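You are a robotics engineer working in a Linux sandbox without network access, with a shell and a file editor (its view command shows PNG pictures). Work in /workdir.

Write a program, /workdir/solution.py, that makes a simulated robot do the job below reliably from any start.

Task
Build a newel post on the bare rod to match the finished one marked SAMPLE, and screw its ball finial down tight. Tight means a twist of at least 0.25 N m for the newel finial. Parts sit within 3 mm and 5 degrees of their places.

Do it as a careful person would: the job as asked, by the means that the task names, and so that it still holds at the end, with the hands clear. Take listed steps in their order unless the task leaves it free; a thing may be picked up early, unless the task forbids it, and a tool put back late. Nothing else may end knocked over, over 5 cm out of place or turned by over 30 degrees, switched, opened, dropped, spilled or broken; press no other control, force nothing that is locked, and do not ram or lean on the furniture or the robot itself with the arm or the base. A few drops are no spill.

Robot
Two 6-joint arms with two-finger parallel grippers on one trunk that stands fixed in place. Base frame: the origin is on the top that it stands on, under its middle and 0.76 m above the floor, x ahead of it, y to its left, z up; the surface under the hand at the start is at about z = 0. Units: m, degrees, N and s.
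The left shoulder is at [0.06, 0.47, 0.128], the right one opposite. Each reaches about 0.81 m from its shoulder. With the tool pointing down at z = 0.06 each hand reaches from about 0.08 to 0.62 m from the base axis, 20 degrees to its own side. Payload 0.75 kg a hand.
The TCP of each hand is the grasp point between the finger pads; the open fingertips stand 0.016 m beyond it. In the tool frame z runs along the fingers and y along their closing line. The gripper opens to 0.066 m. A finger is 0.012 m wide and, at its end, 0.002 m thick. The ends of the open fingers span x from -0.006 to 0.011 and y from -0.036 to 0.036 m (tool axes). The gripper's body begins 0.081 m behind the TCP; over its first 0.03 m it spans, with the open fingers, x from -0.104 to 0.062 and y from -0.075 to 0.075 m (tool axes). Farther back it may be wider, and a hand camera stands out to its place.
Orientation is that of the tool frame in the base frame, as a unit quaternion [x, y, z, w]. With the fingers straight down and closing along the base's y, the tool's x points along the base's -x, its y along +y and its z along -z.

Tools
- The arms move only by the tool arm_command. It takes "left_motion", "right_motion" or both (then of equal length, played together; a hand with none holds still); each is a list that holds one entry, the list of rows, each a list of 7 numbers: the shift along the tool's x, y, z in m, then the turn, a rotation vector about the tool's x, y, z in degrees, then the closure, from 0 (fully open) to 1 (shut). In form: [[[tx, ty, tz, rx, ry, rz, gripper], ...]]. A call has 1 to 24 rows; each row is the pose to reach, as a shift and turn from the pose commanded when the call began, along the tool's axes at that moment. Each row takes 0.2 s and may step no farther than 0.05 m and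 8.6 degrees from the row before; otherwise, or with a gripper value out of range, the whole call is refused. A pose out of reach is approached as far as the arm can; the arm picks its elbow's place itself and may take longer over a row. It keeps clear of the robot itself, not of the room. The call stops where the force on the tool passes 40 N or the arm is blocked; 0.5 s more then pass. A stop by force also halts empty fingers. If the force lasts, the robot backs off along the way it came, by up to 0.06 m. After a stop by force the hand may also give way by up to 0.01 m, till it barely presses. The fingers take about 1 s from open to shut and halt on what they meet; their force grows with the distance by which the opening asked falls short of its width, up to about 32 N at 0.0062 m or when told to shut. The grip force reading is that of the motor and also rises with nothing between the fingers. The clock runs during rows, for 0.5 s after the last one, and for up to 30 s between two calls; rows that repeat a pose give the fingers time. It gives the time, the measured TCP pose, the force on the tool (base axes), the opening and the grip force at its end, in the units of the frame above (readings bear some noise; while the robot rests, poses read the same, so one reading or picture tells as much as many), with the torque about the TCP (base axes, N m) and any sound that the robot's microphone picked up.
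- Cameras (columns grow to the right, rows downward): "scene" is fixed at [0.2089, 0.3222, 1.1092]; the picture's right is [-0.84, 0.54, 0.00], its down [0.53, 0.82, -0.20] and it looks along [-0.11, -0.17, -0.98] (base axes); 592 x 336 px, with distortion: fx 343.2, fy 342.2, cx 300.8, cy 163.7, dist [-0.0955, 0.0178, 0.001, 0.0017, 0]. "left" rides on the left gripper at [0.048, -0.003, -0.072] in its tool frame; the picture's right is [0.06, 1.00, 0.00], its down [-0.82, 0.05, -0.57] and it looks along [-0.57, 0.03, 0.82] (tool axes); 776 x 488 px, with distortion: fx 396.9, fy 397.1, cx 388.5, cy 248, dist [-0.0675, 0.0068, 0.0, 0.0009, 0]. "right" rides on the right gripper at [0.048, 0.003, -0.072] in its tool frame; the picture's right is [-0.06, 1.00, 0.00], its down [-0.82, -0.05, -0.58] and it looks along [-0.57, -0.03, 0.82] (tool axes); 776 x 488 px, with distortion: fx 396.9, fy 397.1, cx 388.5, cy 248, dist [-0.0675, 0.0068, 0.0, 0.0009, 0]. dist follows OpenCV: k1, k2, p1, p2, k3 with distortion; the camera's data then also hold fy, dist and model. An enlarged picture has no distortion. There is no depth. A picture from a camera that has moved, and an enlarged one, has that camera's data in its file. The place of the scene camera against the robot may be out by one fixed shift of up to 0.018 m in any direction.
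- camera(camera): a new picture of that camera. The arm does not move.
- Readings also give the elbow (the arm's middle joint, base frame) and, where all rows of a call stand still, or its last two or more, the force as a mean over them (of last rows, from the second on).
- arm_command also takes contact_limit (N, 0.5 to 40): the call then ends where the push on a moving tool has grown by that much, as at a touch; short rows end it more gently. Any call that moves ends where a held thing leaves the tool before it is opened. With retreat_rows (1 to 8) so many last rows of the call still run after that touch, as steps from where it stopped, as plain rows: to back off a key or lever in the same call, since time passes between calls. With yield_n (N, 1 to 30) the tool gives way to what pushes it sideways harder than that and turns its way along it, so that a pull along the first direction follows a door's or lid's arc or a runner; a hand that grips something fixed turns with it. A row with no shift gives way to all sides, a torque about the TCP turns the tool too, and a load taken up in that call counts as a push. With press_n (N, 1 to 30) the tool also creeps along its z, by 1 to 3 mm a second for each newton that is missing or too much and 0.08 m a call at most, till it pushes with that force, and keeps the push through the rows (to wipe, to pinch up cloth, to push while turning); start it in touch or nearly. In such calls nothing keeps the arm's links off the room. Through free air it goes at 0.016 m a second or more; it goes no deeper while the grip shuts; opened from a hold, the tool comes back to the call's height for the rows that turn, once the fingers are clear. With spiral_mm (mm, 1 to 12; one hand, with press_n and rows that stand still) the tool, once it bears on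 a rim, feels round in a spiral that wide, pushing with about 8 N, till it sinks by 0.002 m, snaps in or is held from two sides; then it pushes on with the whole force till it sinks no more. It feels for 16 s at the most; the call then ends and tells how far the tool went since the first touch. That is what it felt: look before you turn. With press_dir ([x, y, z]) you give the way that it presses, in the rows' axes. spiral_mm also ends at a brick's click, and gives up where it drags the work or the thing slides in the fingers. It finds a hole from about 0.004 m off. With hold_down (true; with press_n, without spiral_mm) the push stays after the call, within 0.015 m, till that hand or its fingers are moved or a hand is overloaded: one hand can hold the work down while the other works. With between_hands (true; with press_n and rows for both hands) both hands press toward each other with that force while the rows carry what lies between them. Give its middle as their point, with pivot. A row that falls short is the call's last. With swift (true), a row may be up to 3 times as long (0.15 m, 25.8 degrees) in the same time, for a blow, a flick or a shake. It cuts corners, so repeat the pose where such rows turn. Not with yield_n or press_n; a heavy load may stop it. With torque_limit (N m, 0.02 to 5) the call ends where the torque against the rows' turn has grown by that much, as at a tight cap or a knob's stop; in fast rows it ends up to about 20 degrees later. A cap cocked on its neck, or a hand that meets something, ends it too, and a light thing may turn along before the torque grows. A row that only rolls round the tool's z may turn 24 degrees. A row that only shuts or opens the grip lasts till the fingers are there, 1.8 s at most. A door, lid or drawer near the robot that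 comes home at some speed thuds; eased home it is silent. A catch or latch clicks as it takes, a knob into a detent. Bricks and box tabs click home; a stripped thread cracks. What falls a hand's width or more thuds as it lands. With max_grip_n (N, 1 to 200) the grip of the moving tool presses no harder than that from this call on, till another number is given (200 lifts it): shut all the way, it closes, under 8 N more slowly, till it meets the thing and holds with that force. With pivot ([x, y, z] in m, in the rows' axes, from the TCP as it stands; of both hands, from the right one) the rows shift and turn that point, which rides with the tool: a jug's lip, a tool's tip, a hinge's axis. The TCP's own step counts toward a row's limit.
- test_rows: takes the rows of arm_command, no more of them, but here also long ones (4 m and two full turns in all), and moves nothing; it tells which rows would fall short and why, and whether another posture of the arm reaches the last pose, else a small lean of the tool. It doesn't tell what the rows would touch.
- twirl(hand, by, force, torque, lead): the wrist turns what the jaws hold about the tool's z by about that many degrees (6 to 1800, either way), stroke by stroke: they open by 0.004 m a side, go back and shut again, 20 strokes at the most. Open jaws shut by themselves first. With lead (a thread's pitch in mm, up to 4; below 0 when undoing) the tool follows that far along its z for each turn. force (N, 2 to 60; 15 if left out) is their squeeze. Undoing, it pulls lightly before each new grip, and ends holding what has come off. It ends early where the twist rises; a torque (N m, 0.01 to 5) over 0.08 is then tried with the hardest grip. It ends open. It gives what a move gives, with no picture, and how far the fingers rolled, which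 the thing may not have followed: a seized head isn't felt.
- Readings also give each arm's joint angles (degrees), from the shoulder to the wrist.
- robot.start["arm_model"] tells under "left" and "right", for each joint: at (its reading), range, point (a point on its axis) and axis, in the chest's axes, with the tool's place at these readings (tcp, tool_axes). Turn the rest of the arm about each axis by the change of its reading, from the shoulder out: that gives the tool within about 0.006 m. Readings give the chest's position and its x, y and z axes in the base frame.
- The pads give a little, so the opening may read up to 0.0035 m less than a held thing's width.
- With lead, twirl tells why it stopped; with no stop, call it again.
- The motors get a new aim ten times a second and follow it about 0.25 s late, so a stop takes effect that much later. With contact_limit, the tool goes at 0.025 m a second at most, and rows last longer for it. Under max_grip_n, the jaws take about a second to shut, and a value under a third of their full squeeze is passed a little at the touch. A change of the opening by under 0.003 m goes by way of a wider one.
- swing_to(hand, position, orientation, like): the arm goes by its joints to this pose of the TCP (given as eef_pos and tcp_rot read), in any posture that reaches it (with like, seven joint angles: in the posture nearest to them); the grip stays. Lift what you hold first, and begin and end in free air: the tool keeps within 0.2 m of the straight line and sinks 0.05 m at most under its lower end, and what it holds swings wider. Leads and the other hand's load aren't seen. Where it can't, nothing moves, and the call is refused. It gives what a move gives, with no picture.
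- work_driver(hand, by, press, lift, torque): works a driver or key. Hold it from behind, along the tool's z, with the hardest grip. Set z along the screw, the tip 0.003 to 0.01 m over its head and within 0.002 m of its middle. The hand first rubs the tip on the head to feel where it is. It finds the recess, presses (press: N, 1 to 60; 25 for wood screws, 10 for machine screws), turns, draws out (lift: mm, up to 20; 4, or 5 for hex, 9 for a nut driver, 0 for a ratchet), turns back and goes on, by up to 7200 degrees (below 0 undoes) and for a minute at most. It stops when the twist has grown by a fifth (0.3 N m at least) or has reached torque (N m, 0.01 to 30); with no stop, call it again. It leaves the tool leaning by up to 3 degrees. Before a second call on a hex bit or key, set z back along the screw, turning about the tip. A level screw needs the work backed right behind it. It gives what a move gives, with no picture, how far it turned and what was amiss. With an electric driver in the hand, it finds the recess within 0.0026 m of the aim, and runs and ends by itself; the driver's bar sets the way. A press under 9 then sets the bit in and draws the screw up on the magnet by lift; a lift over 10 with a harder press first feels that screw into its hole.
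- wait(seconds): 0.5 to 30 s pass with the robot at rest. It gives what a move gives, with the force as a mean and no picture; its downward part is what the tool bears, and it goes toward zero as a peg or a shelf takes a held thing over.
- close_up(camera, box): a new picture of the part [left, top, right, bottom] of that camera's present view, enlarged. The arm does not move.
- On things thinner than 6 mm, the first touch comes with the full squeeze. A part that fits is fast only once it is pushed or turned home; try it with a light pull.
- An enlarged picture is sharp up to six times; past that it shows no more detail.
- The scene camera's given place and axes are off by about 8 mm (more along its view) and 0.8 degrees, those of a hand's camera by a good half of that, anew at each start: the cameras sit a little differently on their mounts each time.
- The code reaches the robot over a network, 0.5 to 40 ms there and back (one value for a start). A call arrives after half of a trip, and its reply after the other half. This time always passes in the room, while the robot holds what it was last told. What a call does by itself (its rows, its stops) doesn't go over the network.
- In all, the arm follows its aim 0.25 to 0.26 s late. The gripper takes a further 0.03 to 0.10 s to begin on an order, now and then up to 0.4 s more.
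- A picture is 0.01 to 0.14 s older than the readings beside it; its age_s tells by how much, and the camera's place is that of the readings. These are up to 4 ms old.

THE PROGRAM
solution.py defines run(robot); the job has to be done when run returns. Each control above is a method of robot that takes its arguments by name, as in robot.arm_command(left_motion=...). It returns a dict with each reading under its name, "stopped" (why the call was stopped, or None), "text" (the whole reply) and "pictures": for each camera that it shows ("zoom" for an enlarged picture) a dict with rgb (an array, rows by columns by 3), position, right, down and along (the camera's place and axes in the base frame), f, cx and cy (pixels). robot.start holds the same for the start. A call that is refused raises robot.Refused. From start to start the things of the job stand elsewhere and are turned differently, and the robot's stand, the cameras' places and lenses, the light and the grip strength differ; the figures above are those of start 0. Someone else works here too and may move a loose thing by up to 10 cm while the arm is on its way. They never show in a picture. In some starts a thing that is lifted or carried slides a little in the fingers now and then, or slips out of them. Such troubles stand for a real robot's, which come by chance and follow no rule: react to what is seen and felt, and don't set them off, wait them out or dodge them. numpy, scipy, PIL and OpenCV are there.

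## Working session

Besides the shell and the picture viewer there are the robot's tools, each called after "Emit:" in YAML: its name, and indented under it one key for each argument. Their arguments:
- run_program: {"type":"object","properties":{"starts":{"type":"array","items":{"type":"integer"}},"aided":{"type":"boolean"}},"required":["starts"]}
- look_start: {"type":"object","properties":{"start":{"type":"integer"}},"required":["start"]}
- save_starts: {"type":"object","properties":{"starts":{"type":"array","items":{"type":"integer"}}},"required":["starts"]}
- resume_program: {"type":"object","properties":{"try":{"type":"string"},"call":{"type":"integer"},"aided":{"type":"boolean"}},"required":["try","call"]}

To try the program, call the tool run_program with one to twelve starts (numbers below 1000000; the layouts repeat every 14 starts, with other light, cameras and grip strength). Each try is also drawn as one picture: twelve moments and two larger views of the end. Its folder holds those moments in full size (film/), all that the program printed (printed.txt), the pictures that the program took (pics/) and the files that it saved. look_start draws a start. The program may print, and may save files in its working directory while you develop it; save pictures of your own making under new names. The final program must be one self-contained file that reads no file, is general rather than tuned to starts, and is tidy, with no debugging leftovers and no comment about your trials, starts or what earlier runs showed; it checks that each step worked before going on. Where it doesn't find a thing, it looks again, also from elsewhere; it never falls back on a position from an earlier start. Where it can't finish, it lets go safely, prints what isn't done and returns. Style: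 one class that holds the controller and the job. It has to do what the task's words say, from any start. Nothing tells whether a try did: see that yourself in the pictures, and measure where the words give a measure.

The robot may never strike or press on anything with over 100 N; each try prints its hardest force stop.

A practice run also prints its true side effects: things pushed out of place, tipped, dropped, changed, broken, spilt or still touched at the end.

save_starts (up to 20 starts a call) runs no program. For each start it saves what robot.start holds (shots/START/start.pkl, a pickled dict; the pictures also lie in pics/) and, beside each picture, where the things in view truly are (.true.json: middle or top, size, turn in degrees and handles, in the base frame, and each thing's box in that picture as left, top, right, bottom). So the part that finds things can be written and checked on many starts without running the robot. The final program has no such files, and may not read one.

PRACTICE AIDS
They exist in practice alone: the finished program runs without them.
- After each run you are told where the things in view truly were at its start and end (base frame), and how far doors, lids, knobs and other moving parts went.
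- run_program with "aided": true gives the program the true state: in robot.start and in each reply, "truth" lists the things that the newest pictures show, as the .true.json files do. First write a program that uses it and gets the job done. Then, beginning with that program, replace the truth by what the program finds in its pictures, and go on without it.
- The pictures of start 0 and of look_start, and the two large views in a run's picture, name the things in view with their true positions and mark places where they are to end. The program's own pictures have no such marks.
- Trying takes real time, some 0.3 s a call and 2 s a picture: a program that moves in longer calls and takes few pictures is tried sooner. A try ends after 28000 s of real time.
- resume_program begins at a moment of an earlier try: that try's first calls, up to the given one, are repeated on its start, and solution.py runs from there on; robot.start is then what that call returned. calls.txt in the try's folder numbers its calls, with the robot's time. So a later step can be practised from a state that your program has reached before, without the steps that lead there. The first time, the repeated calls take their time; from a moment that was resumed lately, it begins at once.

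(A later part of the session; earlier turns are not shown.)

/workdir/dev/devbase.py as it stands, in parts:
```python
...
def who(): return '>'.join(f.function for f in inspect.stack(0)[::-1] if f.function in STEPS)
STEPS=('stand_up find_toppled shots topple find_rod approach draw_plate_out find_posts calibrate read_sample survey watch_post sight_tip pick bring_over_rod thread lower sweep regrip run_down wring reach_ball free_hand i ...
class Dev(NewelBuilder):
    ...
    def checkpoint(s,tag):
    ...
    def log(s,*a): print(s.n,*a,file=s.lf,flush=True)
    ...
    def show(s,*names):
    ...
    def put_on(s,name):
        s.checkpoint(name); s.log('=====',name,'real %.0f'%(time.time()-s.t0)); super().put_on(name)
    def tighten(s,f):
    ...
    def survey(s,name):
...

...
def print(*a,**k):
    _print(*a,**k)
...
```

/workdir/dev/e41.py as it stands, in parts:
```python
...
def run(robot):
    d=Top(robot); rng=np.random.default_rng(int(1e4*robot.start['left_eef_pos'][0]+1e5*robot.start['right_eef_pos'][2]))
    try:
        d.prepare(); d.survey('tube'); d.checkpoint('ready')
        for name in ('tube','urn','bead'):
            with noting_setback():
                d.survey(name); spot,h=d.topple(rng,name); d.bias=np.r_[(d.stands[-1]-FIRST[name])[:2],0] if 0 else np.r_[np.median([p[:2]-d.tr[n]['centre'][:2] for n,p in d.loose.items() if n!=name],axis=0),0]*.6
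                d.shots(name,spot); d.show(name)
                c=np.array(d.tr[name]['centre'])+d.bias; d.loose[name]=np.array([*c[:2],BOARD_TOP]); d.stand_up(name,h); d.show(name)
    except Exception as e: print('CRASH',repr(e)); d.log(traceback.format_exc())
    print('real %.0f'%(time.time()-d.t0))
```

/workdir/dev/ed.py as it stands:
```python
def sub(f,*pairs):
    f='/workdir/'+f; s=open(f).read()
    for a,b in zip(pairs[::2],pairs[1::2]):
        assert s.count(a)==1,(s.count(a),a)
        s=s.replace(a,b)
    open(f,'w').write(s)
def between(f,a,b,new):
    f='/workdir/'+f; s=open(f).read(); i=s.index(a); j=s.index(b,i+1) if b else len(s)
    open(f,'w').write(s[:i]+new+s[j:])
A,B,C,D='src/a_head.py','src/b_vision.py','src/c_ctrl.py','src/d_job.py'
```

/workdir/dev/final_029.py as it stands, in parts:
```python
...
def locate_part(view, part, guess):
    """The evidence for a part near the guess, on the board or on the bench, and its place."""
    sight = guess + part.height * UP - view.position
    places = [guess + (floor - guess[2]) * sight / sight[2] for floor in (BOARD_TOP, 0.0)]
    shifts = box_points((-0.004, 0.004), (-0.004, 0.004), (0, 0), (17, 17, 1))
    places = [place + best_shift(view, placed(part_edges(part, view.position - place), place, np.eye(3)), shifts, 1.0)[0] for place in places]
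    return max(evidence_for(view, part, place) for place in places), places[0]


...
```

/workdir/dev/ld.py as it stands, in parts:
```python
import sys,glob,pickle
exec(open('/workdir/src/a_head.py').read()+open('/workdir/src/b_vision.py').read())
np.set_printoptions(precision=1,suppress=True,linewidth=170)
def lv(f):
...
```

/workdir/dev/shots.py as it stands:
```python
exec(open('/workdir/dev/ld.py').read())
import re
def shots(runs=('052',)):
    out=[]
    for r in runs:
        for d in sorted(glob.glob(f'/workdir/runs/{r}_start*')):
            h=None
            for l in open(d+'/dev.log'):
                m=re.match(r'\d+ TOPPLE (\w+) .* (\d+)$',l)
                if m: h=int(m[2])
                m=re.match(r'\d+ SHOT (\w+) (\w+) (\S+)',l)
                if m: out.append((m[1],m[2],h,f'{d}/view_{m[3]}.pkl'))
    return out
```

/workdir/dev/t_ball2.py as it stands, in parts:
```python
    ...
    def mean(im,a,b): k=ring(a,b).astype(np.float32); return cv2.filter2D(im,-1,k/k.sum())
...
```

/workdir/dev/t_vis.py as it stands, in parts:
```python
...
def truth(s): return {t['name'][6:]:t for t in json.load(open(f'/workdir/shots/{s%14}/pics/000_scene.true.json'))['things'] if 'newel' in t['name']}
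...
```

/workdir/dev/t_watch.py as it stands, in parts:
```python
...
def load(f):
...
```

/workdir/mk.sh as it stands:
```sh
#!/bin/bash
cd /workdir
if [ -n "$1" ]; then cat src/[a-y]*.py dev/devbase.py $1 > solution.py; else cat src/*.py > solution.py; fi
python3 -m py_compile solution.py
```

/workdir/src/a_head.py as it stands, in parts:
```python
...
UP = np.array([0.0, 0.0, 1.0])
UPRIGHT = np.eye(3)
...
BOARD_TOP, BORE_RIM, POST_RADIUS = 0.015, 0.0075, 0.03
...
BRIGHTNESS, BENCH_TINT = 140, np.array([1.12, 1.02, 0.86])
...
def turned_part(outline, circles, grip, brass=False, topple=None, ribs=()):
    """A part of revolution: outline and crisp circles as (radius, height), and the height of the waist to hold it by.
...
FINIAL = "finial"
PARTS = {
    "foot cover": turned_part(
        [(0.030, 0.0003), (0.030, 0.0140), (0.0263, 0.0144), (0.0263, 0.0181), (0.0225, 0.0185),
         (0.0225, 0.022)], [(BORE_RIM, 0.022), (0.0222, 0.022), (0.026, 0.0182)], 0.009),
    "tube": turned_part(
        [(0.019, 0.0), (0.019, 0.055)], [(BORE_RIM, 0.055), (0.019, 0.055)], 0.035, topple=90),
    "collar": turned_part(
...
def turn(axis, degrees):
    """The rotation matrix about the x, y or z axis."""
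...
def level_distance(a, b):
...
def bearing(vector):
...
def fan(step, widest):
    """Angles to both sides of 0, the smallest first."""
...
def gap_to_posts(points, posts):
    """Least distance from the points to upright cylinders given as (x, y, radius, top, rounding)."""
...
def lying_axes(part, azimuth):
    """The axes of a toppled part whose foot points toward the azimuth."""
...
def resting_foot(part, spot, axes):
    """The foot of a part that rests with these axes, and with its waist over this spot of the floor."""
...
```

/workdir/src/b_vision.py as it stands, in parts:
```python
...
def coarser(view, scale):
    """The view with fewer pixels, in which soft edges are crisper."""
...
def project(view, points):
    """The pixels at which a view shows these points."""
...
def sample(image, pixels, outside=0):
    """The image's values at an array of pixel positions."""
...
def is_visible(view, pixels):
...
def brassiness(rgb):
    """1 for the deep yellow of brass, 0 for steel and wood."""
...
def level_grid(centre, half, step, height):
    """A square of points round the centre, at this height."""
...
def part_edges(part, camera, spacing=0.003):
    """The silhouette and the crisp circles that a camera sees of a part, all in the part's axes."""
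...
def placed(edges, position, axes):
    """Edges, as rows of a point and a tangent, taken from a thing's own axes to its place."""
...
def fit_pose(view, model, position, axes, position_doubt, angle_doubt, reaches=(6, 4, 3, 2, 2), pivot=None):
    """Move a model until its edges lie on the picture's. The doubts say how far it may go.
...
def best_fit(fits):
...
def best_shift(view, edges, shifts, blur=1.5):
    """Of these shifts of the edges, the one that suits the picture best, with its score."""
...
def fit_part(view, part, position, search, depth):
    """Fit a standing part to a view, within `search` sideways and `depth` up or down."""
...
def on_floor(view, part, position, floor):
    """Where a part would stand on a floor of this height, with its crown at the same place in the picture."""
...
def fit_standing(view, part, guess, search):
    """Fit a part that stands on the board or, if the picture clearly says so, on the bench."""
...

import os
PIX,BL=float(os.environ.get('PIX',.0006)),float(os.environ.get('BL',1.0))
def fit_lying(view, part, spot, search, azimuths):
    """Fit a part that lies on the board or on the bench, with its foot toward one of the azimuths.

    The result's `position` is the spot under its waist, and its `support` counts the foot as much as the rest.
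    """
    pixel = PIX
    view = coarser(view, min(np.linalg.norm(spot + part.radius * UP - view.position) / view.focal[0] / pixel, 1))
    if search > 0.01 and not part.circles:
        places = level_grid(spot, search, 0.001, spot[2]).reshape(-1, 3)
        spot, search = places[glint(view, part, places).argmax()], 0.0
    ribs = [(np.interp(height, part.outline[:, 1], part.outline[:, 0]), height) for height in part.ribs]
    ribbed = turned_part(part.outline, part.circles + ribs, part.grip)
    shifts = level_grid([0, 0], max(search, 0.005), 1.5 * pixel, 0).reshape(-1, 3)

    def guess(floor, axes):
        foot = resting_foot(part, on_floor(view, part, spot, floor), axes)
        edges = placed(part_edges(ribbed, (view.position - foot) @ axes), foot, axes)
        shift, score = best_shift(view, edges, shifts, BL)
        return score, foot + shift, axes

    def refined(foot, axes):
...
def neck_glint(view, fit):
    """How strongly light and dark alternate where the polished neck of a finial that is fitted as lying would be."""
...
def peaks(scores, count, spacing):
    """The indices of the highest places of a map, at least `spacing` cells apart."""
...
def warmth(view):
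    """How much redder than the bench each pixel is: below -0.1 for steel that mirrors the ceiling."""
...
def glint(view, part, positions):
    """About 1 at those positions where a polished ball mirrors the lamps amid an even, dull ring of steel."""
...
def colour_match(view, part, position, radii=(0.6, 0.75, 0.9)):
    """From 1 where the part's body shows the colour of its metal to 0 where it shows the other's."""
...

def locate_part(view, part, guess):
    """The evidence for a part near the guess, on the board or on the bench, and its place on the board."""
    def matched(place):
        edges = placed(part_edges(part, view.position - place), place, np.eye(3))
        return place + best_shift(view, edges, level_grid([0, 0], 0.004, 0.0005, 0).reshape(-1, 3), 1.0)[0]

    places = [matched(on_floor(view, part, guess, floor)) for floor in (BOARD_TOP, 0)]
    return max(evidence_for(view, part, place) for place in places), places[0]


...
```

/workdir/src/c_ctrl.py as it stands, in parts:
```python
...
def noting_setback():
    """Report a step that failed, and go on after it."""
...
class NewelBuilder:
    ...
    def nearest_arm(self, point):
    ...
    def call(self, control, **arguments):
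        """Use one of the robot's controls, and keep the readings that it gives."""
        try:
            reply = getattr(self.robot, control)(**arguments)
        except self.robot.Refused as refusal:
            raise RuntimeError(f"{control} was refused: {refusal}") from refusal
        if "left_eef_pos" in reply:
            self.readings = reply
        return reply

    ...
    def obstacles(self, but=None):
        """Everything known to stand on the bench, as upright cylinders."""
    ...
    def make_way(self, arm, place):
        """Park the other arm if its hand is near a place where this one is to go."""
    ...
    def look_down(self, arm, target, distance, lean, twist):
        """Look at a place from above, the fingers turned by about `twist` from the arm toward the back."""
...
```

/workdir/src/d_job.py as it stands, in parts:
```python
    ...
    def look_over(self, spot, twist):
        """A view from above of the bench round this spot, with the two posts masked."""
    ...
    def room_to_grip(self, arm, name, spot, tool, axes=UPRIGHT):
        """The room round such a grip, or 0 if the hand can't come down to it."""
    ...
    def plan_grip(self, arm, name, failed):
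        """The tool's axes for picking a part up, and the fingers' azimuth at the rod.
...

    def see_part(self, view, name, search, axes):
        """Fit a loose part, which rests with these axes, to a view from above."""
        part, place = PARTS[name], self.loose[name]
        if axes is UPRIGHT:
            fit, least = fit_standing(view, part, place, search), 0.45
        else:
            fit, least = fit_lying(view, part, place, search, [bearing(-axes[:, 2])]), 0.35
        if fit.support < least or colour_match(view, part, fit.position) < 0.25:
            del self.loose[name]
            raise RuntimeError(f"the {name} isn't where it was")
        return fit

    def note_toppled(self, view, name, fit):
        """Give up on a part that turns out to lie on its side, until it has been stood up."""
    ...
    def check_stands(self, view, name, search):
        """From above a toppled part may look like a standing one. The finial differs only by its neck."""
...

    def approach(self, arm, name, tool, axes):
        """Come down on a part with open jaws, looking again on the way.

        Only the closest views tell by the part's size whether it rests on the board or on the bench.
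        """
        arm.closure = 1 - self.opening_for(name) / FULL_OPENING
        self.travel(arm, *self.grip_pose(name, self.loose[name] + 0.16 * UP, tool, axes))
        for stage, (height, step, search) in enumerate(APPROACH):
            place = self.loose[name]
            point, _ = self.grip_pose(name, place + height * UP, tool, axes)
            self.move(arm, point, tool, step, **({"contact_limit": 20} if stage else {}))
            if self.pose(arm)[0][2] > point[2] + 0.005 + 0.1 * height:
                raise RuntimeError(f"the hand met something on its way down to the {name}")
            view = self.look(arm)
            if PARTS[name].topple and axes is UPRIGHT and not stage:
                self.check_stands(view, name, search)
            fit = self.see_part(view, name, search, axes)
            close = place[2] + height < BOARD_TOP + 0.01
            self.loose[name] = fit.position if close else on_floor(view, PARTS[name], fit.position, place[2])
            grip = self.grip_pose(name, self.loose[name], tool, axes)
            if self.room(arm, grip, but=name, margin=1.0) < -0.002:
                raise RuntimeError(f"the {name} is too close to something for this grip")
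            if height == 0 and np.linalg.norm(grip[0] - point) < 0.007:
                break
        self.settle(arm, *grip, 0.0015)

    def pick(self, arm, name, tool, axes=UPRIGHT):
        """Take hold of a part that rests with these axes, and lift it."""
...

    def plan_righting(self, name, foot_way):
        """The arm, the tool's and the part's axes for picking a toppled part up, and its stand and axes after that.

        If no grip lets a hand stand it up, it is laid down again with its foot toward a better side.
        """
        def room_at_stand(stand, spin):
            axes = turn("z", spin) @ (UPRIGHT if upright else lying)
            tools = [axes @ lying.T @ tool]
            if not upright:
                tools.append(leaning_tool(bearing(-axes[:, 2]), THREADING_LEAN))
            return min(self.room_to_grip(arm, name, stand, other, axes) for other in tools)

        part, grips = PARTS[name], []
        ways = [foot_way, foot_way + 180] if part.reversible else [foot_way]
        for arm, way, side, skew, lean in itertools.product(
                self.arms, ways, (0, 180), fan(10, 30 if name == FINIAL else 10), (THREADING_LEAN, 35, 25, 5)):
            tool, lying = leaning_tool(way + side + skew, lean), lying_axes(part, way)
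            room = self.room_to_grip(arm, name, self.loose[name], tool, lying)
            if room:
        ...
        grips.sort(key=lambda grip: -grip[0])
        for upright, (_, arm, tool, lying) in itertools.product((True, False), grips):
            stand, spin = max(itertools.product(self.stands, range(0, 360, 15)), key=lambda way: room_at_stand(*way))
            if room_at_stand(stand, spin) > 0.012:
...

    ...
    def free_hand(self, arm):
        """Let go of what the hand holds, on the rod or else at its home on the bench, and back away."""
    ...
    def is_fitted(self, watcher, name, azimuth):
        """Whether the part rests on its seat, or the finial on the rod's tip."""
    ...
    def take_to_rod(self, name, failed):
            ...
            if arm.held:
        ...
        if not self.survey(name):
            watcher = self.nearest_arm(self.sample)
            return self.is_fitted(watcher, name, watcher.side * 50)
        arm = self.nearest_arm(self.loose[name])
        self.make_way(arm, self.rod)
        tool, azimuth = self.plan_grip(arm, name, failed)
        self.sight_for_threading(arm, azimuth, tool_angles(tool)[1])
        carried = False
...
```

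View /workdir/v.png

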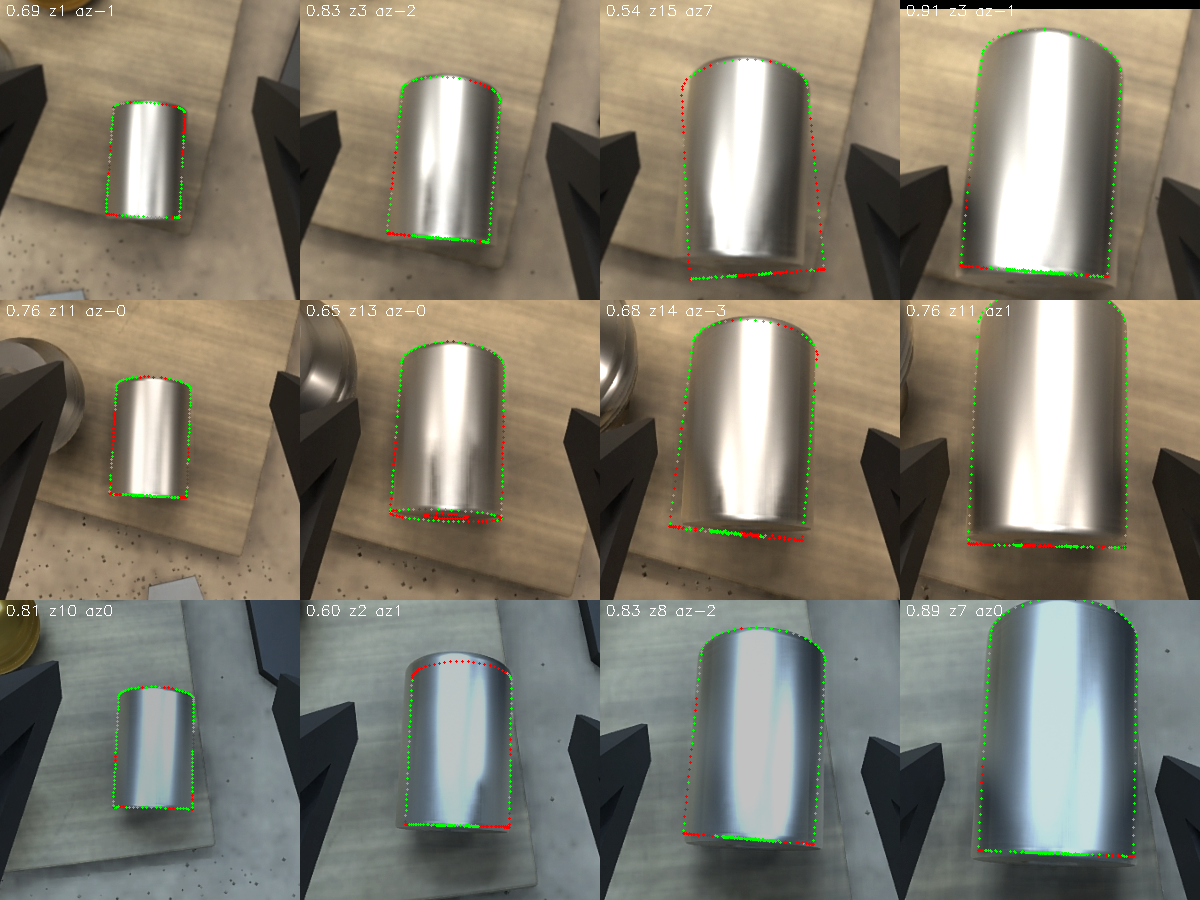

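```bash
cd /workdir && cat > /tmp/p5.py <<'EOF'
exec(open('/workdir/dev/ed.py').read())
sub(A, '''0.035, topple=90),''', '''0.035, topple=90, ribs=(0.0015, 0.0535)),''')
sub(B, '''    ribbed = turned_part(part.outline, part.circles + ribs, part.grip)
''', '''    ribbed = turned_part(part.outline, ribs if part.topple == 90 else ribs + part.circles, part.grip)
''')
EOF
python3 /tmp/p5.py; python3 dev/t_lie5.py | grep -v urn
```

```text
bead 1060 0.83 0.82 0.83 0.84 | 0.84 0.82 0.84 0.83
bead 1117 0.84 0.86 0.83 0.85 | 0.88 0.89 0.88 0.92
bead 245 0.84 0.86 0.84 0.81 | 0.82 0.82 0.81 0.89
bead 247 0.80 0.83 0.82 0.82 | 0.85 0.84 0.83 0.66 0.83
bead 412 0.83 0.86 0.84 0.82 | 0.87 0.89 0.86 0.91
tube 1060 0.62 0.64 0.70 0.66 | 0.65 0.64 0.65 0.66
tube 1117 0.65 0.67z3 0.53 0.49 | 0.59 0.65 0.67 0.71
tube 1124 0.58 0.58z1 0.57z-1 0.63 | 0.51 0.62z3 0.66z5 0.73z5
tube 245 0.59 0.56z3 0.59 0.52 | 0.58 0.68 0.68 0.71
tube 247 0.57 0.64z1 0.63 0.59 | 0.58 0.70 0.69 0.74
tube 412 0.66 0.65 0.64 0.65 | 0.64 0.62 0.61 0.71
```

```bash
cd /workdir && cat > /tmp/p6.py <<'EOF'
exec(open('/workdir/dev/ed.py').read())
sub(B, '''import os
PIX,BL=float(os.environ.get('PIX',.0006)),float(os.environ.get('BL',1.0))
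''', '', 'pixel = PIX', 'pixel = 0.0006', 'shifts, BL)', 'shifts, 1.0)')
sub(B, '''def locate_part(view, part, guess):''', '''def find_gleams(view, part, centre, reach):
    """The places within reach of the centre where a patch of the part's metal gleams, the nearest first."""
    grid = level_grid(centre, reach, 0.002, BOARD_TOP)
    pixels = project(view, grid + part.radius * UP)
    metal = brassiness(sample(view.colours, pixels)) if part.brass else np.clip(-sample(warmth(view), pixels) / 0.09, 0, 1)
    light = sample(view.rgb.mean(2), pixels) * is_visible(view, pixels)
    gleaming = cv2.dilate(light, np.ones((11, 11))) > 0.7 * view.rgb.max()
    patches = cv2.GaussianBlur(np.float32(metal * (light > 0.25 * BRIGHTNESS)), (0, 0), 5) * gleaming
    places = [grid[cell] for cell in peaks(patches, 20, 12) if patches[cell] > 0.4]
    return sorted(places, key=lambda place: level_distance(place, centre))


def locate_part(view, part, guess):''')
EOF
python3 /tmp/p6.py; cat > dev/t_lie7.py <<'EOF'
exec(open('/workdir/dev/shots.py').read())
S=[s for s in shots() if s[1] in '01']+[('urn','0',345,f) for f in sorted(glob.glob('/workdir/runs/051_start1060/view_*survey.pkl'))[-49:][:7]]
out={}
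for n,k,h,f in S:
    v=lv(f); part=PARTS[n]; c=np.array(v.truth[n]['centre']); w=c+(part.grip-part.height/2)*lying_axes(part,h)[:,2]+[.003,.003,0]
    P=find_gleams(v,part,w+[.02,.02,0],.15)
    P=[p for p in P if all(level_distance(p,np.array(t['centre']))>(.1 if m=='foot plate' else .035) for m,t in v.truth.items() if m!=n and m in [*PARTS,'foot plate'])]
    d=[int(1000*level_distance(p,w)) for p in P]
    out.setdefault((n,f.split('/')[3]),[]).append(d)
for k,v in sorted(out.items()): print(*k,*v)
EOF
python3 dev/t_lie7.py
```

```text
bead 052_start1060 [11] [11]
bead 052_start1117 [14] [15]
bead 052_start245 [10] [10]
bead 052_start247 [2] [6]
bead 052_start412 [8] [8]
tube 052_start1060 [11, 80, 240] [9, 175, 240]
tube 052_start1117 [0, 103, 152, 178] [2, 109, 154, 180]
tube 052_start1124 [7, 148, 230] [5, 170, 232]
tube 052_start245 [15, 79, 177, 240] [8, 177]
tube 052_start247 [18] [20, 183]
tube 052_start412 [12, 84, 77, 130, 141, 144, 152, 184, 230] [14, 96, 95, 146, 166, 171, 155, 240]
urn 051_start1060 [4, 120, 190] [2, 120, 187] [1, 127, 191] [8, 108] [4, 182] [6, 155] [4, 163]
urn 052_start1060 [3, 116, 183] [8, 198]
urn 052_start1117 [4, 120, 179, 170, 208] [2, 125, 178, 206]
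urn 052_start1124 [5, 136, 187] [9, 183]
urn 052_start245 [2, 191] [4, 200]
urn 052_start247 [11, 204] [15, 170, 204]
```

```bash
cd /workdir && cat > /tmp/p7.py <<'EOF'
exec(open('/workdir/dev/ed.py').read())
between(B, 'def find_gleams(', 'def locate_part(', '''def find_gleams(view, part, centre, reach):
    """The places round the centre where a patch of the part's metal gleams, the nearest first."""
    grid = level_grid(centre, reach, 0.002, BOARD_TOP)
    pixels = project(view, grid + part.radius * UP)
    metal = brassiness(sample(view.colours, pixels)) if part.brass else -sample(warmth(view), pixels) / 0.09
    light = sample(view.rgb.mean(2), pixels) * is_visible(view, pixels)
    patches = cv2.GaussianBlur(np.float32(np.clip(metal, 0, 1) * (light > 0.25 * BRIGHTNESS)), (0, 0), 5)
    patches *= cv2.dilate(light, np.ones((11, 11))) > 0.7 * view.rgb.max()
    places = [grid[cell] for cell in peaks(patches, 20, 12) if patches[cell] > 0.4]
    return sorted(places, key=lambda place: level_distance(place, centre))


''')
between(D, '    def see_part(', '    def approach(', '''    def see_part(self, view, name, search, axes):
        """Fit a loose part, which rests with these axes, to a view from above."""
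        part, place = PARTS[name], self.loose[name]
        if axes is UPRIGHT:
            fit = fit_standing(view, part, place, search)
        else:
            fit = fit_lying(view, part, place, max(search, 0.005), bearing(-axes[:, 2]) + np.array(fan(5, 10)))
        if fit.support < 0.45 or colour_match(view, part, fit.position) < 0.25:
            del self.loose[name]
            raise RuntimeError(f"the {name} isn't where it was")
        return fit

''')
sub(D, '''                self.check_stands(view, name, search)''', '''                self.check_not_toppled(view, name, place)''')
sub(D, '''    def plan_righting(self, name, foot_way):''', '''    def check_not_toppled(self, view, name, place):
        """From above a toppled part may look like a standing one. The finial differs only by its neck."""
        part = PARTS[name]
        standing = 0.0 if name == FINIAL else fit_standing(view, part, place, 0.025).support
        if standing < 0.8:
            fit = fit_lying(view, part, place, 0.025, range(0, 360, 10))
            if fit.support > max(standing, 0.5) and (name != FINIAL or neck_glint(view, fit) > 0.7):
                self.toppled[name] = bearing(-fit.axes[:, 2])
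                self.loose[name] = self.last_seen[name] = on_floor(view, part, fit.position, BOARD_TOP)
                raise RuntimeError(f"the {name} lies on its side")

    def look_for_toppled(self, name):
        """Look closely at the unknown things that gleam round the place where a part was last."""
        centre = self.last_seen[name]
        for twist in (35, 80):
            places = [place for place in find_gleams(self.look_over(centre, twist), PARTS[name], centre, 0.2)
                      if gap_to_posts(place[None], self.obstacles()) > 0.012]
            for place in places[:3]:
                self.check_not_toppled(self.look_down(self.nearest_arm(place), place, 0.22, 40, twist), name, place)

    def plan_righting(self, name, foot_way):''')
sub(D, '''fan(10, 30 if name == FINIAL else 10)''', '''fan(10, 30 if name == FINIAL else 20)''')
sub(D, '''        for upright, (_, arm, tool, lying) in itertools.product((True, False), grips):
            stand, spin = max(itertools.product(self.stands, range''', '''        stands = [stand for stand in self.stands if gap_to_posts(stand[None], self.obstacles(name)) > part.radius]
        for upright, (_, arm, tool, lying) in itertools.product((True, False), grips):
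            stand, spin = max(itertools.product(stands, range''')
sub(D, '''            watcher = self.nearest_arm(self.sample)
            return self.is_fitted(watcher, name, watcher.side * 50)
''', '''            watcher = self.nearest_arm(self.sample)
            fitted = self.is_fitted(watcher, name, watcher.side * 50)
            if PARTS[name].topple and not fitted:
                self.look_for_toppled(name)
            return fitted
''')
sub(B, '''    if search > 0.01 and not part.circles:
        places = level_grid(spot, search, 0.001, spot[2]).reshape(-1, 3)
        spot, search = places[glint(view, part, places).argmax()], 0.0
''', '''    if search > 0.01 and not part.circles:
        places = level_grid(spot, search, 0.001, spot[2]).reshape(-1, 3)
        spot, search = places[glint(view, part, places).argmax()], 0.005
''', 'max(search, 0.005), 1.5 * pixel', 'search, 1.5 * pixel')
sub('dev/devbase.py', 'find_toppled shots', 'look_for_toppled shots')
EOF
python3 /tmp/p7.py; sed -n '/^def fit_lying/,/^def neck_glint/p' src/b_vision.py; cat > dev/t_lie2.py <<'EOF'
exec(open('/workdir/dev/ld.py').read())
from multiprocessing import Pool
def one(f):
    a=pickle.load(open(f,'rb')); lying='fit_lying' in f
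    if len(a)==4: a=a[1:]
    place,search,azs=a; 
    v=lv(f.replace('args_','view_').replace('_fit_lying','')); part=PARTS[FINIAL]
    azs=list(azs); fit=fit_lying(v,part,place,max(search,.005),azs if len(azs)>1 else azs[0]+np.array(fan(5,10)))
    return f[14:36],v.truth[FINIAL]['tilt'],len(azs),round(float(fit.support),2),round(bearing(-fit.axes[:,2]))%360,round(fit.position[2]*1000),round(float(neck_glint(v,fit)),2),round(1000*level_distance(fit.position,np.array(v.truth[FINIAL]['centre']))),v.truth[FINIAL]['centre'][2]
fs=[f for r in sys.argv[1:] for f in sorted(glob.glob(f'/workdir/runs/{r}*/args_*fit_lying.pkl'))]
R=[r for r in Pool(2).map(one,fs,4) if r and r[-2]<50]
print(len(R))
for r in R:
    if r[1]>30: print(('\n%s tilt %d z %.3f: %.2f az %d neck %.2f z %d |'%(r[0],r[1],r[-1],r[3],r[4],r[6],r[5]) if r[2]>1 else ' %.2f z%d'%(r[3],r[5])),end='')
print(); print(sorted([(r[3],r[6]) for r in R if r[1]<=30],key=lambda r:-r[1]))
EOF
python3 dev/t_lie2.py 048 049 050 051
```

```text
def fit_lying(view, part, spot, search, azimuths):
    """Fit a part that lies on the board or on the bench, with its foot toward one of the azimuths.

    The result's `position` is the spot under its waist, and its `support` counts the foot as much as the rest.
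    """
    pixel = 0.0006
    view = coarser(view, min(np.linalg.norm(spot + part.radius * UP - view.position) / view.focal[0] / pixel, 1))
    if search > 0.01 and not part.circles:
        places = level_grid(spot, search, 0.001, spot[2]).reshape(-1, 3)
        spot, search = places[glint(view, part, places).argmax()], 0.005
    ribs = [(np.interp(height, part.outline[:, 1], part.outline[:, 0]), height) for height in part.ribs]
    ribbed = turned_part(part.outline, ribs if part.topple == 90 else ribs + part.circles, part.grip)
    shifts = level_grid([0, 0], search, 1.5 * pixel, 0).reshape(-1, 3)

    def guess(floor, axes):
        foot = resting_foot(part, on_floor(view, part, spot, floor), axes)
        edges = placed(part_edges(ribbed, (view.position - foot) @ axes), foot, axes)
        shift, score = best_shift(view, edges, shifts, 1.0)
        return score, foot + shift, axes

    def refined(foot, axes):
        fit = fit_pose(view, lambda camera: part_edges(ribbed, camera, 0.002), foot, axes, (0.003, 0.003, 0.002),
                       (2, 2, 5), (4, 3, 2), part.grip * UP)
        at_foot = fit.edges[:, 2] < 0.014
        fit.support = np.mean([fit.confirmed[end].sum() / max(fit.visible[end].sum(), 0.6 * end.sum(), 1)
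                               for end in (at_foot, ~at_foot)])
        fit.position = fit.position - resting_foot(part, np.zeros(3), fit.axes)
        return fit

    guesses = [sorted((guess(floor, lying_axes(part, azimuth)) for azimuth in azimuths), key=lambda g: -g[0])
               for floor in (BOARD_TOP, 0)]
    return best_fit(refined(foot, axes) for ranked in guesses for _, foot, axes in ranked[:3])


def neck_glint(view, fit):
93

048_start1124/args_346 tilt 76 z 0.037: 0.68 az 270 neck 1.33 z 13 | 0.60 z4 0.69 z-4 0.78 z16 0.72 z16
049_start1124/args_344 tilt 76 z 0.037: 0.69 az 258 neck 1.27 z 15 | 0.64 z17 0.62 z16 0.66 z14 0.59 z12
049_start1124/args_399 tilt 76 z 0.022: 0.72 az 180 neck 1.58 z -1 | 0.58 z-2 0.51 z1 0.51 z-2 0.66 z-3 0.71 z-4
049_start1124/args_453 tilt 76 z 0.037: 0.50 az 300 neck 1.36 z 16 |
049_start1124/args_468 tilt 92 z 0.038: 0.59 az 281 neck 1.42 z 16 |
049_start1124/args_483 tilt 76 z 0.037: 0.65 az 279 neck 1.30 z 1 | 0.65 z16 0.70 z16 0.79 z14 0.77 z15
049_start1124/args_536 tilt 76 z 0.022: 0.55 az 210 neck 1.57 z -2 |
049_start1124/args_545 tilt 76 z 0.022: 0.53 az 227 neck 1.41 z 0 |
049_start1124/args_556 tilt 76 z 0.022: 0.55 az 211 neck 1.61 z -3 |
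049_start1124/args_565 tilt 76 z 0.022: 0.60 az 210 neck 1.44 z -3 |
049_start1124/args_576 tilt 76 z 0.022: 0.61 az 210 neck 1.58 z -3 |
049_start1124/args_587 tilt 76 z 0.022: 0.52 az 92 neck 0.33 z 15 |
049_start1124/args_603 tilt 76 z 0.022: 0.56 az 216 neck 1.53 z 0 |
050_start1124/args_344 tilt 76 z 0.037: 0.68 az 280 neck 1.26 z 14 | 0.57 z2 0.70 z15 0.74 z15 0.76 z17
050_start1124/args_401 tilt 76 z 0.022: 0.71 az 238 neck 1.55 z 0 | 0.78 z-3 0.76 z-4 0.79 z-4 0.82 z-4 0.79 z-3
050_start1124/args_424 tilt 76 z 0.022: 0.70 az 239 neck 1.54 z 1 | 0.76 z-3 0.80 z-4 0.77 z-4 0.78 z-4 0.77 z-3
050_start1124/args_480 tilt 76 z 0.037: 0.58 az 0 neck 1.37 z 15 | 0.72 z15 0.71 z15 0.69 z13 0.78 z14
050_start1124/args_535 tilt 77 z 0.022: 0.70 az 225 neck 1.59 z 1 | 0.84 z-3 0.79 z-4 0.78 z-4 0.84 z-4 0.80 z-4
050_start1124/args_592 tilt 76 z 0.037: 0.68 az 171 neck 1.42 z 13 | 0.74 z12 0.67 z12 0.68 z12 0.61 z0
050_start1124/args_658 tilt 160 z 0.029: 0.35 az 200 neck 1.52 z 17 |
050_start1124/args_677 tilt 160 z 0.029: 0.38 az 358 neck 0.10 z 14 |
050_start1124/args_696 tilt 160 z 0.029: 0.42 az 354 neck 0.09 z 2 |
050_start1124/args_713 tilt 160 z 0.029: 0.36 az 132 neck 0.34 z -2 |
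050_start1124/args_732 tilt 160 z 0.029: 0.39 az 129 neck 0.31 z 16 |
050_start1124/args_749 tilt 160 z 0.029: 0.38 az 129 neck 0.35 z 2 |
050_start1124/args_768 tilt 160 z 0.029: 0.37 az 127 neck 0.34 z 16 |
050_start1124/args_783 tilt 160 z 0.029: 0.41 az 139 neck 0.21 z 1 |
[(0.56, 0.46), (0.55, 0.42), (0.57, 0.37), (0.54, 0.33), (0.57, 0.31), (0.56, 0.3), (0.53, 0.25), (0.55, 0.24), (0.5, 0.24), (0.57, 0.22), (0.54, 0.22), (0.5, 0.2), (0.53, 0.2), (0.59, 0.2), (0.5, 0.19), (0.5, 0.19), (0.53, 0.19), (0.56, 0.18), (0.49, 0.17), (0.52, 0.17), (0.46, 0.16), (0.55, 0.1)]
```

```bash
cd /workdir && cat > dev/t_lie8.py <<'EOF'
exec(open('/workdir/dev/shots.py').read())
from multiprocessing import Pool
src=open('/workdir/src/b_vision.py').read(); src=src[src.index('def fit_lying'):src.index('def neck_glint')]
src=src[:src.index('    return best_fit(refined')]+'    return [best_fit(refined(f,a) for _,f,a in r[:3]) for r in guesses]\n'
exec(src.replace('shifts, 1.0','shifts, BL').replace('(4, 3, 2)','RE'))
J=[]
for f in [f for r in ('048','049','050') for f in sorted(glob.glob(f'/workdir/runs/{r}*/args_*fit_lying.pkl'))]:
    place,search,azs=pickle.load(open(f,'rb'))
    if len(azs)==1 and search<.01: J.append((FINIAL,f.replace('args_','view_').replace('_fit_lying',''),place,azs[0]))
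for key in sorted({(s[0],s[3].split('/')[3]) for s in shots()}):
    S=[s for s in shots() if (s[0],s[3].split('/')[3])==key and s[1]=='near']
    if not S: continue
    n,k,h,f=S[0]; v=lv(f); part=PARTS[n]; w=np.array(v.truth[n]['centre'])+(part.grip-part.height/2)*lying_axes(part,h)[:,2]+[.003,.003,0]; w[2]=BOARD_TOP
    BL,RE=1.,(4,3,2); fit=fit_lying(v,part,w,.025,h+np.array(fan(5,25)))[0]
    J+=[(n,s[3],on_floor(v,part,fit.position,BOARD_TOP),bearing(-fit.axes[:,2])) for s in S[1:]]
def one(j):
    n,f,w,h=j; v=lv(f); t=v.truth[n]; on=t['centre'][2]>(.03 if n in (FINIAL,'tube') else .035)
    b,g=fit_lying(v,PARTS[n],w,.005,h+np.array(fan(5,10))); return n,on,b.support,g.support,b.position[2],g.position[2]
for BL,RE in ((1.,(4,3,2)),(1.5,(4,3,2)),(1.5,(5,4,3,2))):
    R=Pool(2).map(one,J,4); print(BL,RE)
    for n,on in sorted({r[:2] for r in R}):
        r=np.array([r[2:] for r in R if r[:2]==(n,on)]); print(' ',n,'board' if on else 'bench',len(r),'least true %.2f'%r[:,1-on].min(),np.sort(100*(r[:,0]-r[:,1])*(1 if on else -1))[:6].astype(int))
EOF
python3 dev/t_lie8.py
```

```text
1.0 (4, 3, 2)
  bead board 16 least true 0.72 [22 26 27 27 27 28]
  finial bench 16 least true 0.51 [ 4 11 23 26 27 28]
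  finial board 18 least true 0.55 [-6  1  2  3  6  7]
  tube board 18 least true 0.62 [-1 -1  5  5 10 11]
  urn board 12 least true 0.65 [ 7  8 10 13 14 16]
1.5 (4, 3, 2)
  bead board 16 least true 0.75 [22 25 26 27 27 29]
  finial bench 16 least true 0.51 [ 4  8 12 24 27 29]
  finial board 18 least true 0.59 [-6  2  2  5  6  6]
  tube board 18 least true 0.62 [-1  0  1  5  5  6]
  urn board 12 least true 0.65 [-1  3  7  8 13 14]
1.5 (5, 4, 3, 2)
  bead board 16 least true 0.80 [ 2 17 22 24 26 27]
  finial bench 16 least true 0.49 [ 2  4 21 23 25 28]
  finial board 18 least true 0.60 [-3  1  1  4  5  5]
  tube board 18 least true 0.63 [-3  0  0  0  1  2]
  urn board 12 least true 0.64 [-2  2  8 12 13 13]
```

```bash
cd /workdir && cat > /tmp/p8.py <<'EOF'
exec(open('/workdir/dev/ed.py').read())
between(B, 'def fit_standing(', 'def neck_glint(', '''def board_or_bench(fit_on):
    """A part's fit on the board or, if the picture clearly says so, on the bench."""
    board, bench = fit_on(BOARD_TOP), fit_on(0)
    return bench if bench.support > board.support + 0.1 else board


def fit_standing(view, part, guess, search):
    return board_or_bench(lambda floor: fit_part(view, part, on_floor(view, part, guess, floor), search, 0.003))


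def fit_lying(view, part, spot, search, azimuths):
    """Fit a part that lies on its side, with its foot toward one of the azimuths.

    The result's `position` is the spot under its waist, and its `support` counts the foot as much as the rest.
    """
    pixel = 0.0006
    view = coarser(view, min(np.linalg.norm(spot + part.radius * UP - view.position) / view.focal[0] / pixel, 1))
    if search > 0.01 and not part.circles:
        places = level_grid(spot, search, 0.001, spot[2]).reshape(-1, 3)
        spot, search = places[glint(view, part, places).argmax()], 0.005
    ribs = [(np.interp(height, part.outline[:, 1], part.outline[:, 0]), height) for height in part.ribs]
    ribbed = turned_part(part.outline, ribs + part.circles if part.topple < 90 else ribs, part.grip)
    shifts = level_grid([0, 0], search, 1.5 * pixel, 0).reshape(-1, 3)

    def guess(floor, axes):
        foot = resting_foot(part, on_floor(view, part, spot, floor), axes)
        edges = placed(part_edges(ribbed, (view.position - foot) @ axes), foot, axes)
        shift, score = best_shift(view, edges, shifts, 1.0)
        return score, foot + shift, axes

    def refined(foot, axes):
        fit = fit_pose(view, lambda camera: part_edges(ribbed, camera, 0.002), foot, axes, (0.003, 0.003, 0.002),
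                       (2, 2, 5), (4, 3, 2), part.grip * UP)
        at_foot = fit.edges[:, 2] < 0.014
        fit.support = np.mean([fit.confirmed[end].sum() / max(fit.visible[end].sum(), 0.6 * end.sum(), 1)
                               for end in (at_foot, ~at_foot)])
        fit.position = fit.position - resting_foot(part, np.zeros(3), fit.axes)
        return fit

    def fit_on(floor):
        guesses = sorted((guess(floor, lying_axes(part, azimuth)) for azimuth in azimuths), key=lambda g: -g[0])
        return best_fit(refined(foot, axes) for _, foot, axes in guesses[:3])

    return board_or_bench(fit_on)


''')
EOF
python3 /tmp/p8.py; cat > dev/t_lie9.py <<'EOF'
exec(open('/workdir/dev/shots.py').read())
from multiprocessing import Pool
def one(s):
    n,k,h,f=s; v=lv(f); part=PARTS[n]; w=np.array(v.truth[n]['centre'])+[.008,0,0]; w[2]=BOARD_TOP
    F=lambda p:(round(fit_standing(v,part,p,.025).support,2),round(fit_lying(v,part,p,.025,range(0,360,10)).support,2))
    others=sorted([np.array([*t['centre'][:2],BOARD_TOP]) for m,t in v.truth.items() if m in PARTS and m!=n],key=lambda p:level_distance(p,w))
    return n,F(w),F(others[0]),F((others[0]+others[1])/2),F(w+[.09,0,0])
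for r in sorted(Pool(2).map(one,[s for s in shots() if s[1]=='4'],1)): print(r[0],*['%.2f/%.2f '%x for x in r[1:]])
EOF
time python3 dev/t_lie9.py
```

```text
bead 0.53/0.83  0.38/0.49  0.60/0.56  0.40/0.46 
bead 0.57/0.83  0.65/0.58  0.40/0.44  0.29/0.41 
bead 0.60/0.82  0.56/0.43  0.29/0.35  0.65/0.40 
bead 0.60/0.84  0.37/0.49  0.66/0.57  0.35/0.34 
bead 0.60/0.84  0.62/0.42  0.38/0.44  0.40/0.40 
tube 0.22/0.64  0.71/0.42  0.38/0.44  0.29/0.38 
tube 0.24/0.68  0.55/0.37  0.31/0.42  0.25/0.45 
tube 0.29/0.58  0.56/0.38  0.36/0.45  0.32/0.40 
tube 0.36/0.61  0.66/0.45  0.33/0.39  0.32/0.35 
tube 0.37/0.56  0.67/0.41  0.39/0.43  0.39/0.39 
tube 0.40/0.51  0.54/0.42  0.34/0.40  0.27/0.50 
urn 0.31/0.62  0.32/0.38  0.42/0.39  0.40/0.41 
urn 0.36/0.74  0.34/0.30  0.42/0.73  0.29/0.31 
urn 0.38/0.67  0.68/0.41  0.31/0.46  0.26/0.30 
urn 0.40/0.60  0.67/0.43  0.32/0.32  0.27/0.32 
urn 0.48/0.61  0.69/0.44  0.31/0.31  0.36/0.33 
real	3m16.395s
user	5m14.631s
sys	0m57.534s
```

```bash
cd /workdir && sed -i 's/if fit.support > max(standing, 0.5) and/if fit.support > max(standing, 0.49) and/' src/d_job.py && cat > dev/e42.py <<'EOF'
class Top(Dev):
    def topple(s,rng,name):
        s.survey(name); arm=s.nearest_arm(s.loose[name]); s.make_way(arm,s.rod); part=PARTS[name]; tool,_=s.plan_grip(arm,name,[]); s.pick(arm,name,tool); own=arm.held.home[0]
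        for i in range(300):
            spot=own*[1,1,0]+[*rng.uniform(-.06,.06,2),BOARD_TOP]; h=rng.uniform(0,360)
            if abs(spot[0]-.09)>.085 or abs(spot[1]-.21)>.1 or gap_to_posts(spot[None],s.obstacles(name))<.04: continue
            T=lambda k:lying_axes(part,h)@turn('z',k)@arm.held.axes.T
            ways=[(s.room_to_grip(arm,name,spot,T(k),lying_axes(part,h)),k) for k in range(0,360,10) if abs(T(k)[2,1])<.3]
            if max(ways)[0]>.008: break
        else: s.log('NO TOPPLE'); s.free_hand(arm); return
        arm.held.home=(spot,lying_axes(part,h)@turn('z',max(ways)[1])); s.log('TOPPLE',name,spot*1000,'%.0f'%(h%360)); s.free_hand(arm)
        del s.loose[name]; s.last_seen[name]=own+.15*UP; s.show(name)
    def put_on(s,name):
        if PARTS[name].topple and name not in s.done:
            s.done.append(name)
            with noting_setback(): s.topple(s.rng,name)
        super().put_on(name)
def run(robot):
    d=Top(robot); d.done=[]; d.rng=np.random.default_rng(int(1e4*robot.start['left_eef_pos'][0]+1e5*robot.start['right_eef_pos'][2]))
    try: d.run()
    except Exception as e: print('CRASH',repr(e)); d.log(traceback.format_exc())
    d.checkpoint('end'); d.show(*PARTS,'foot plate'); print('real %.0f'%(time.time()-d.t0))
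EOF
./mk.sh dev/e42.py
```

```text
(no output)
```

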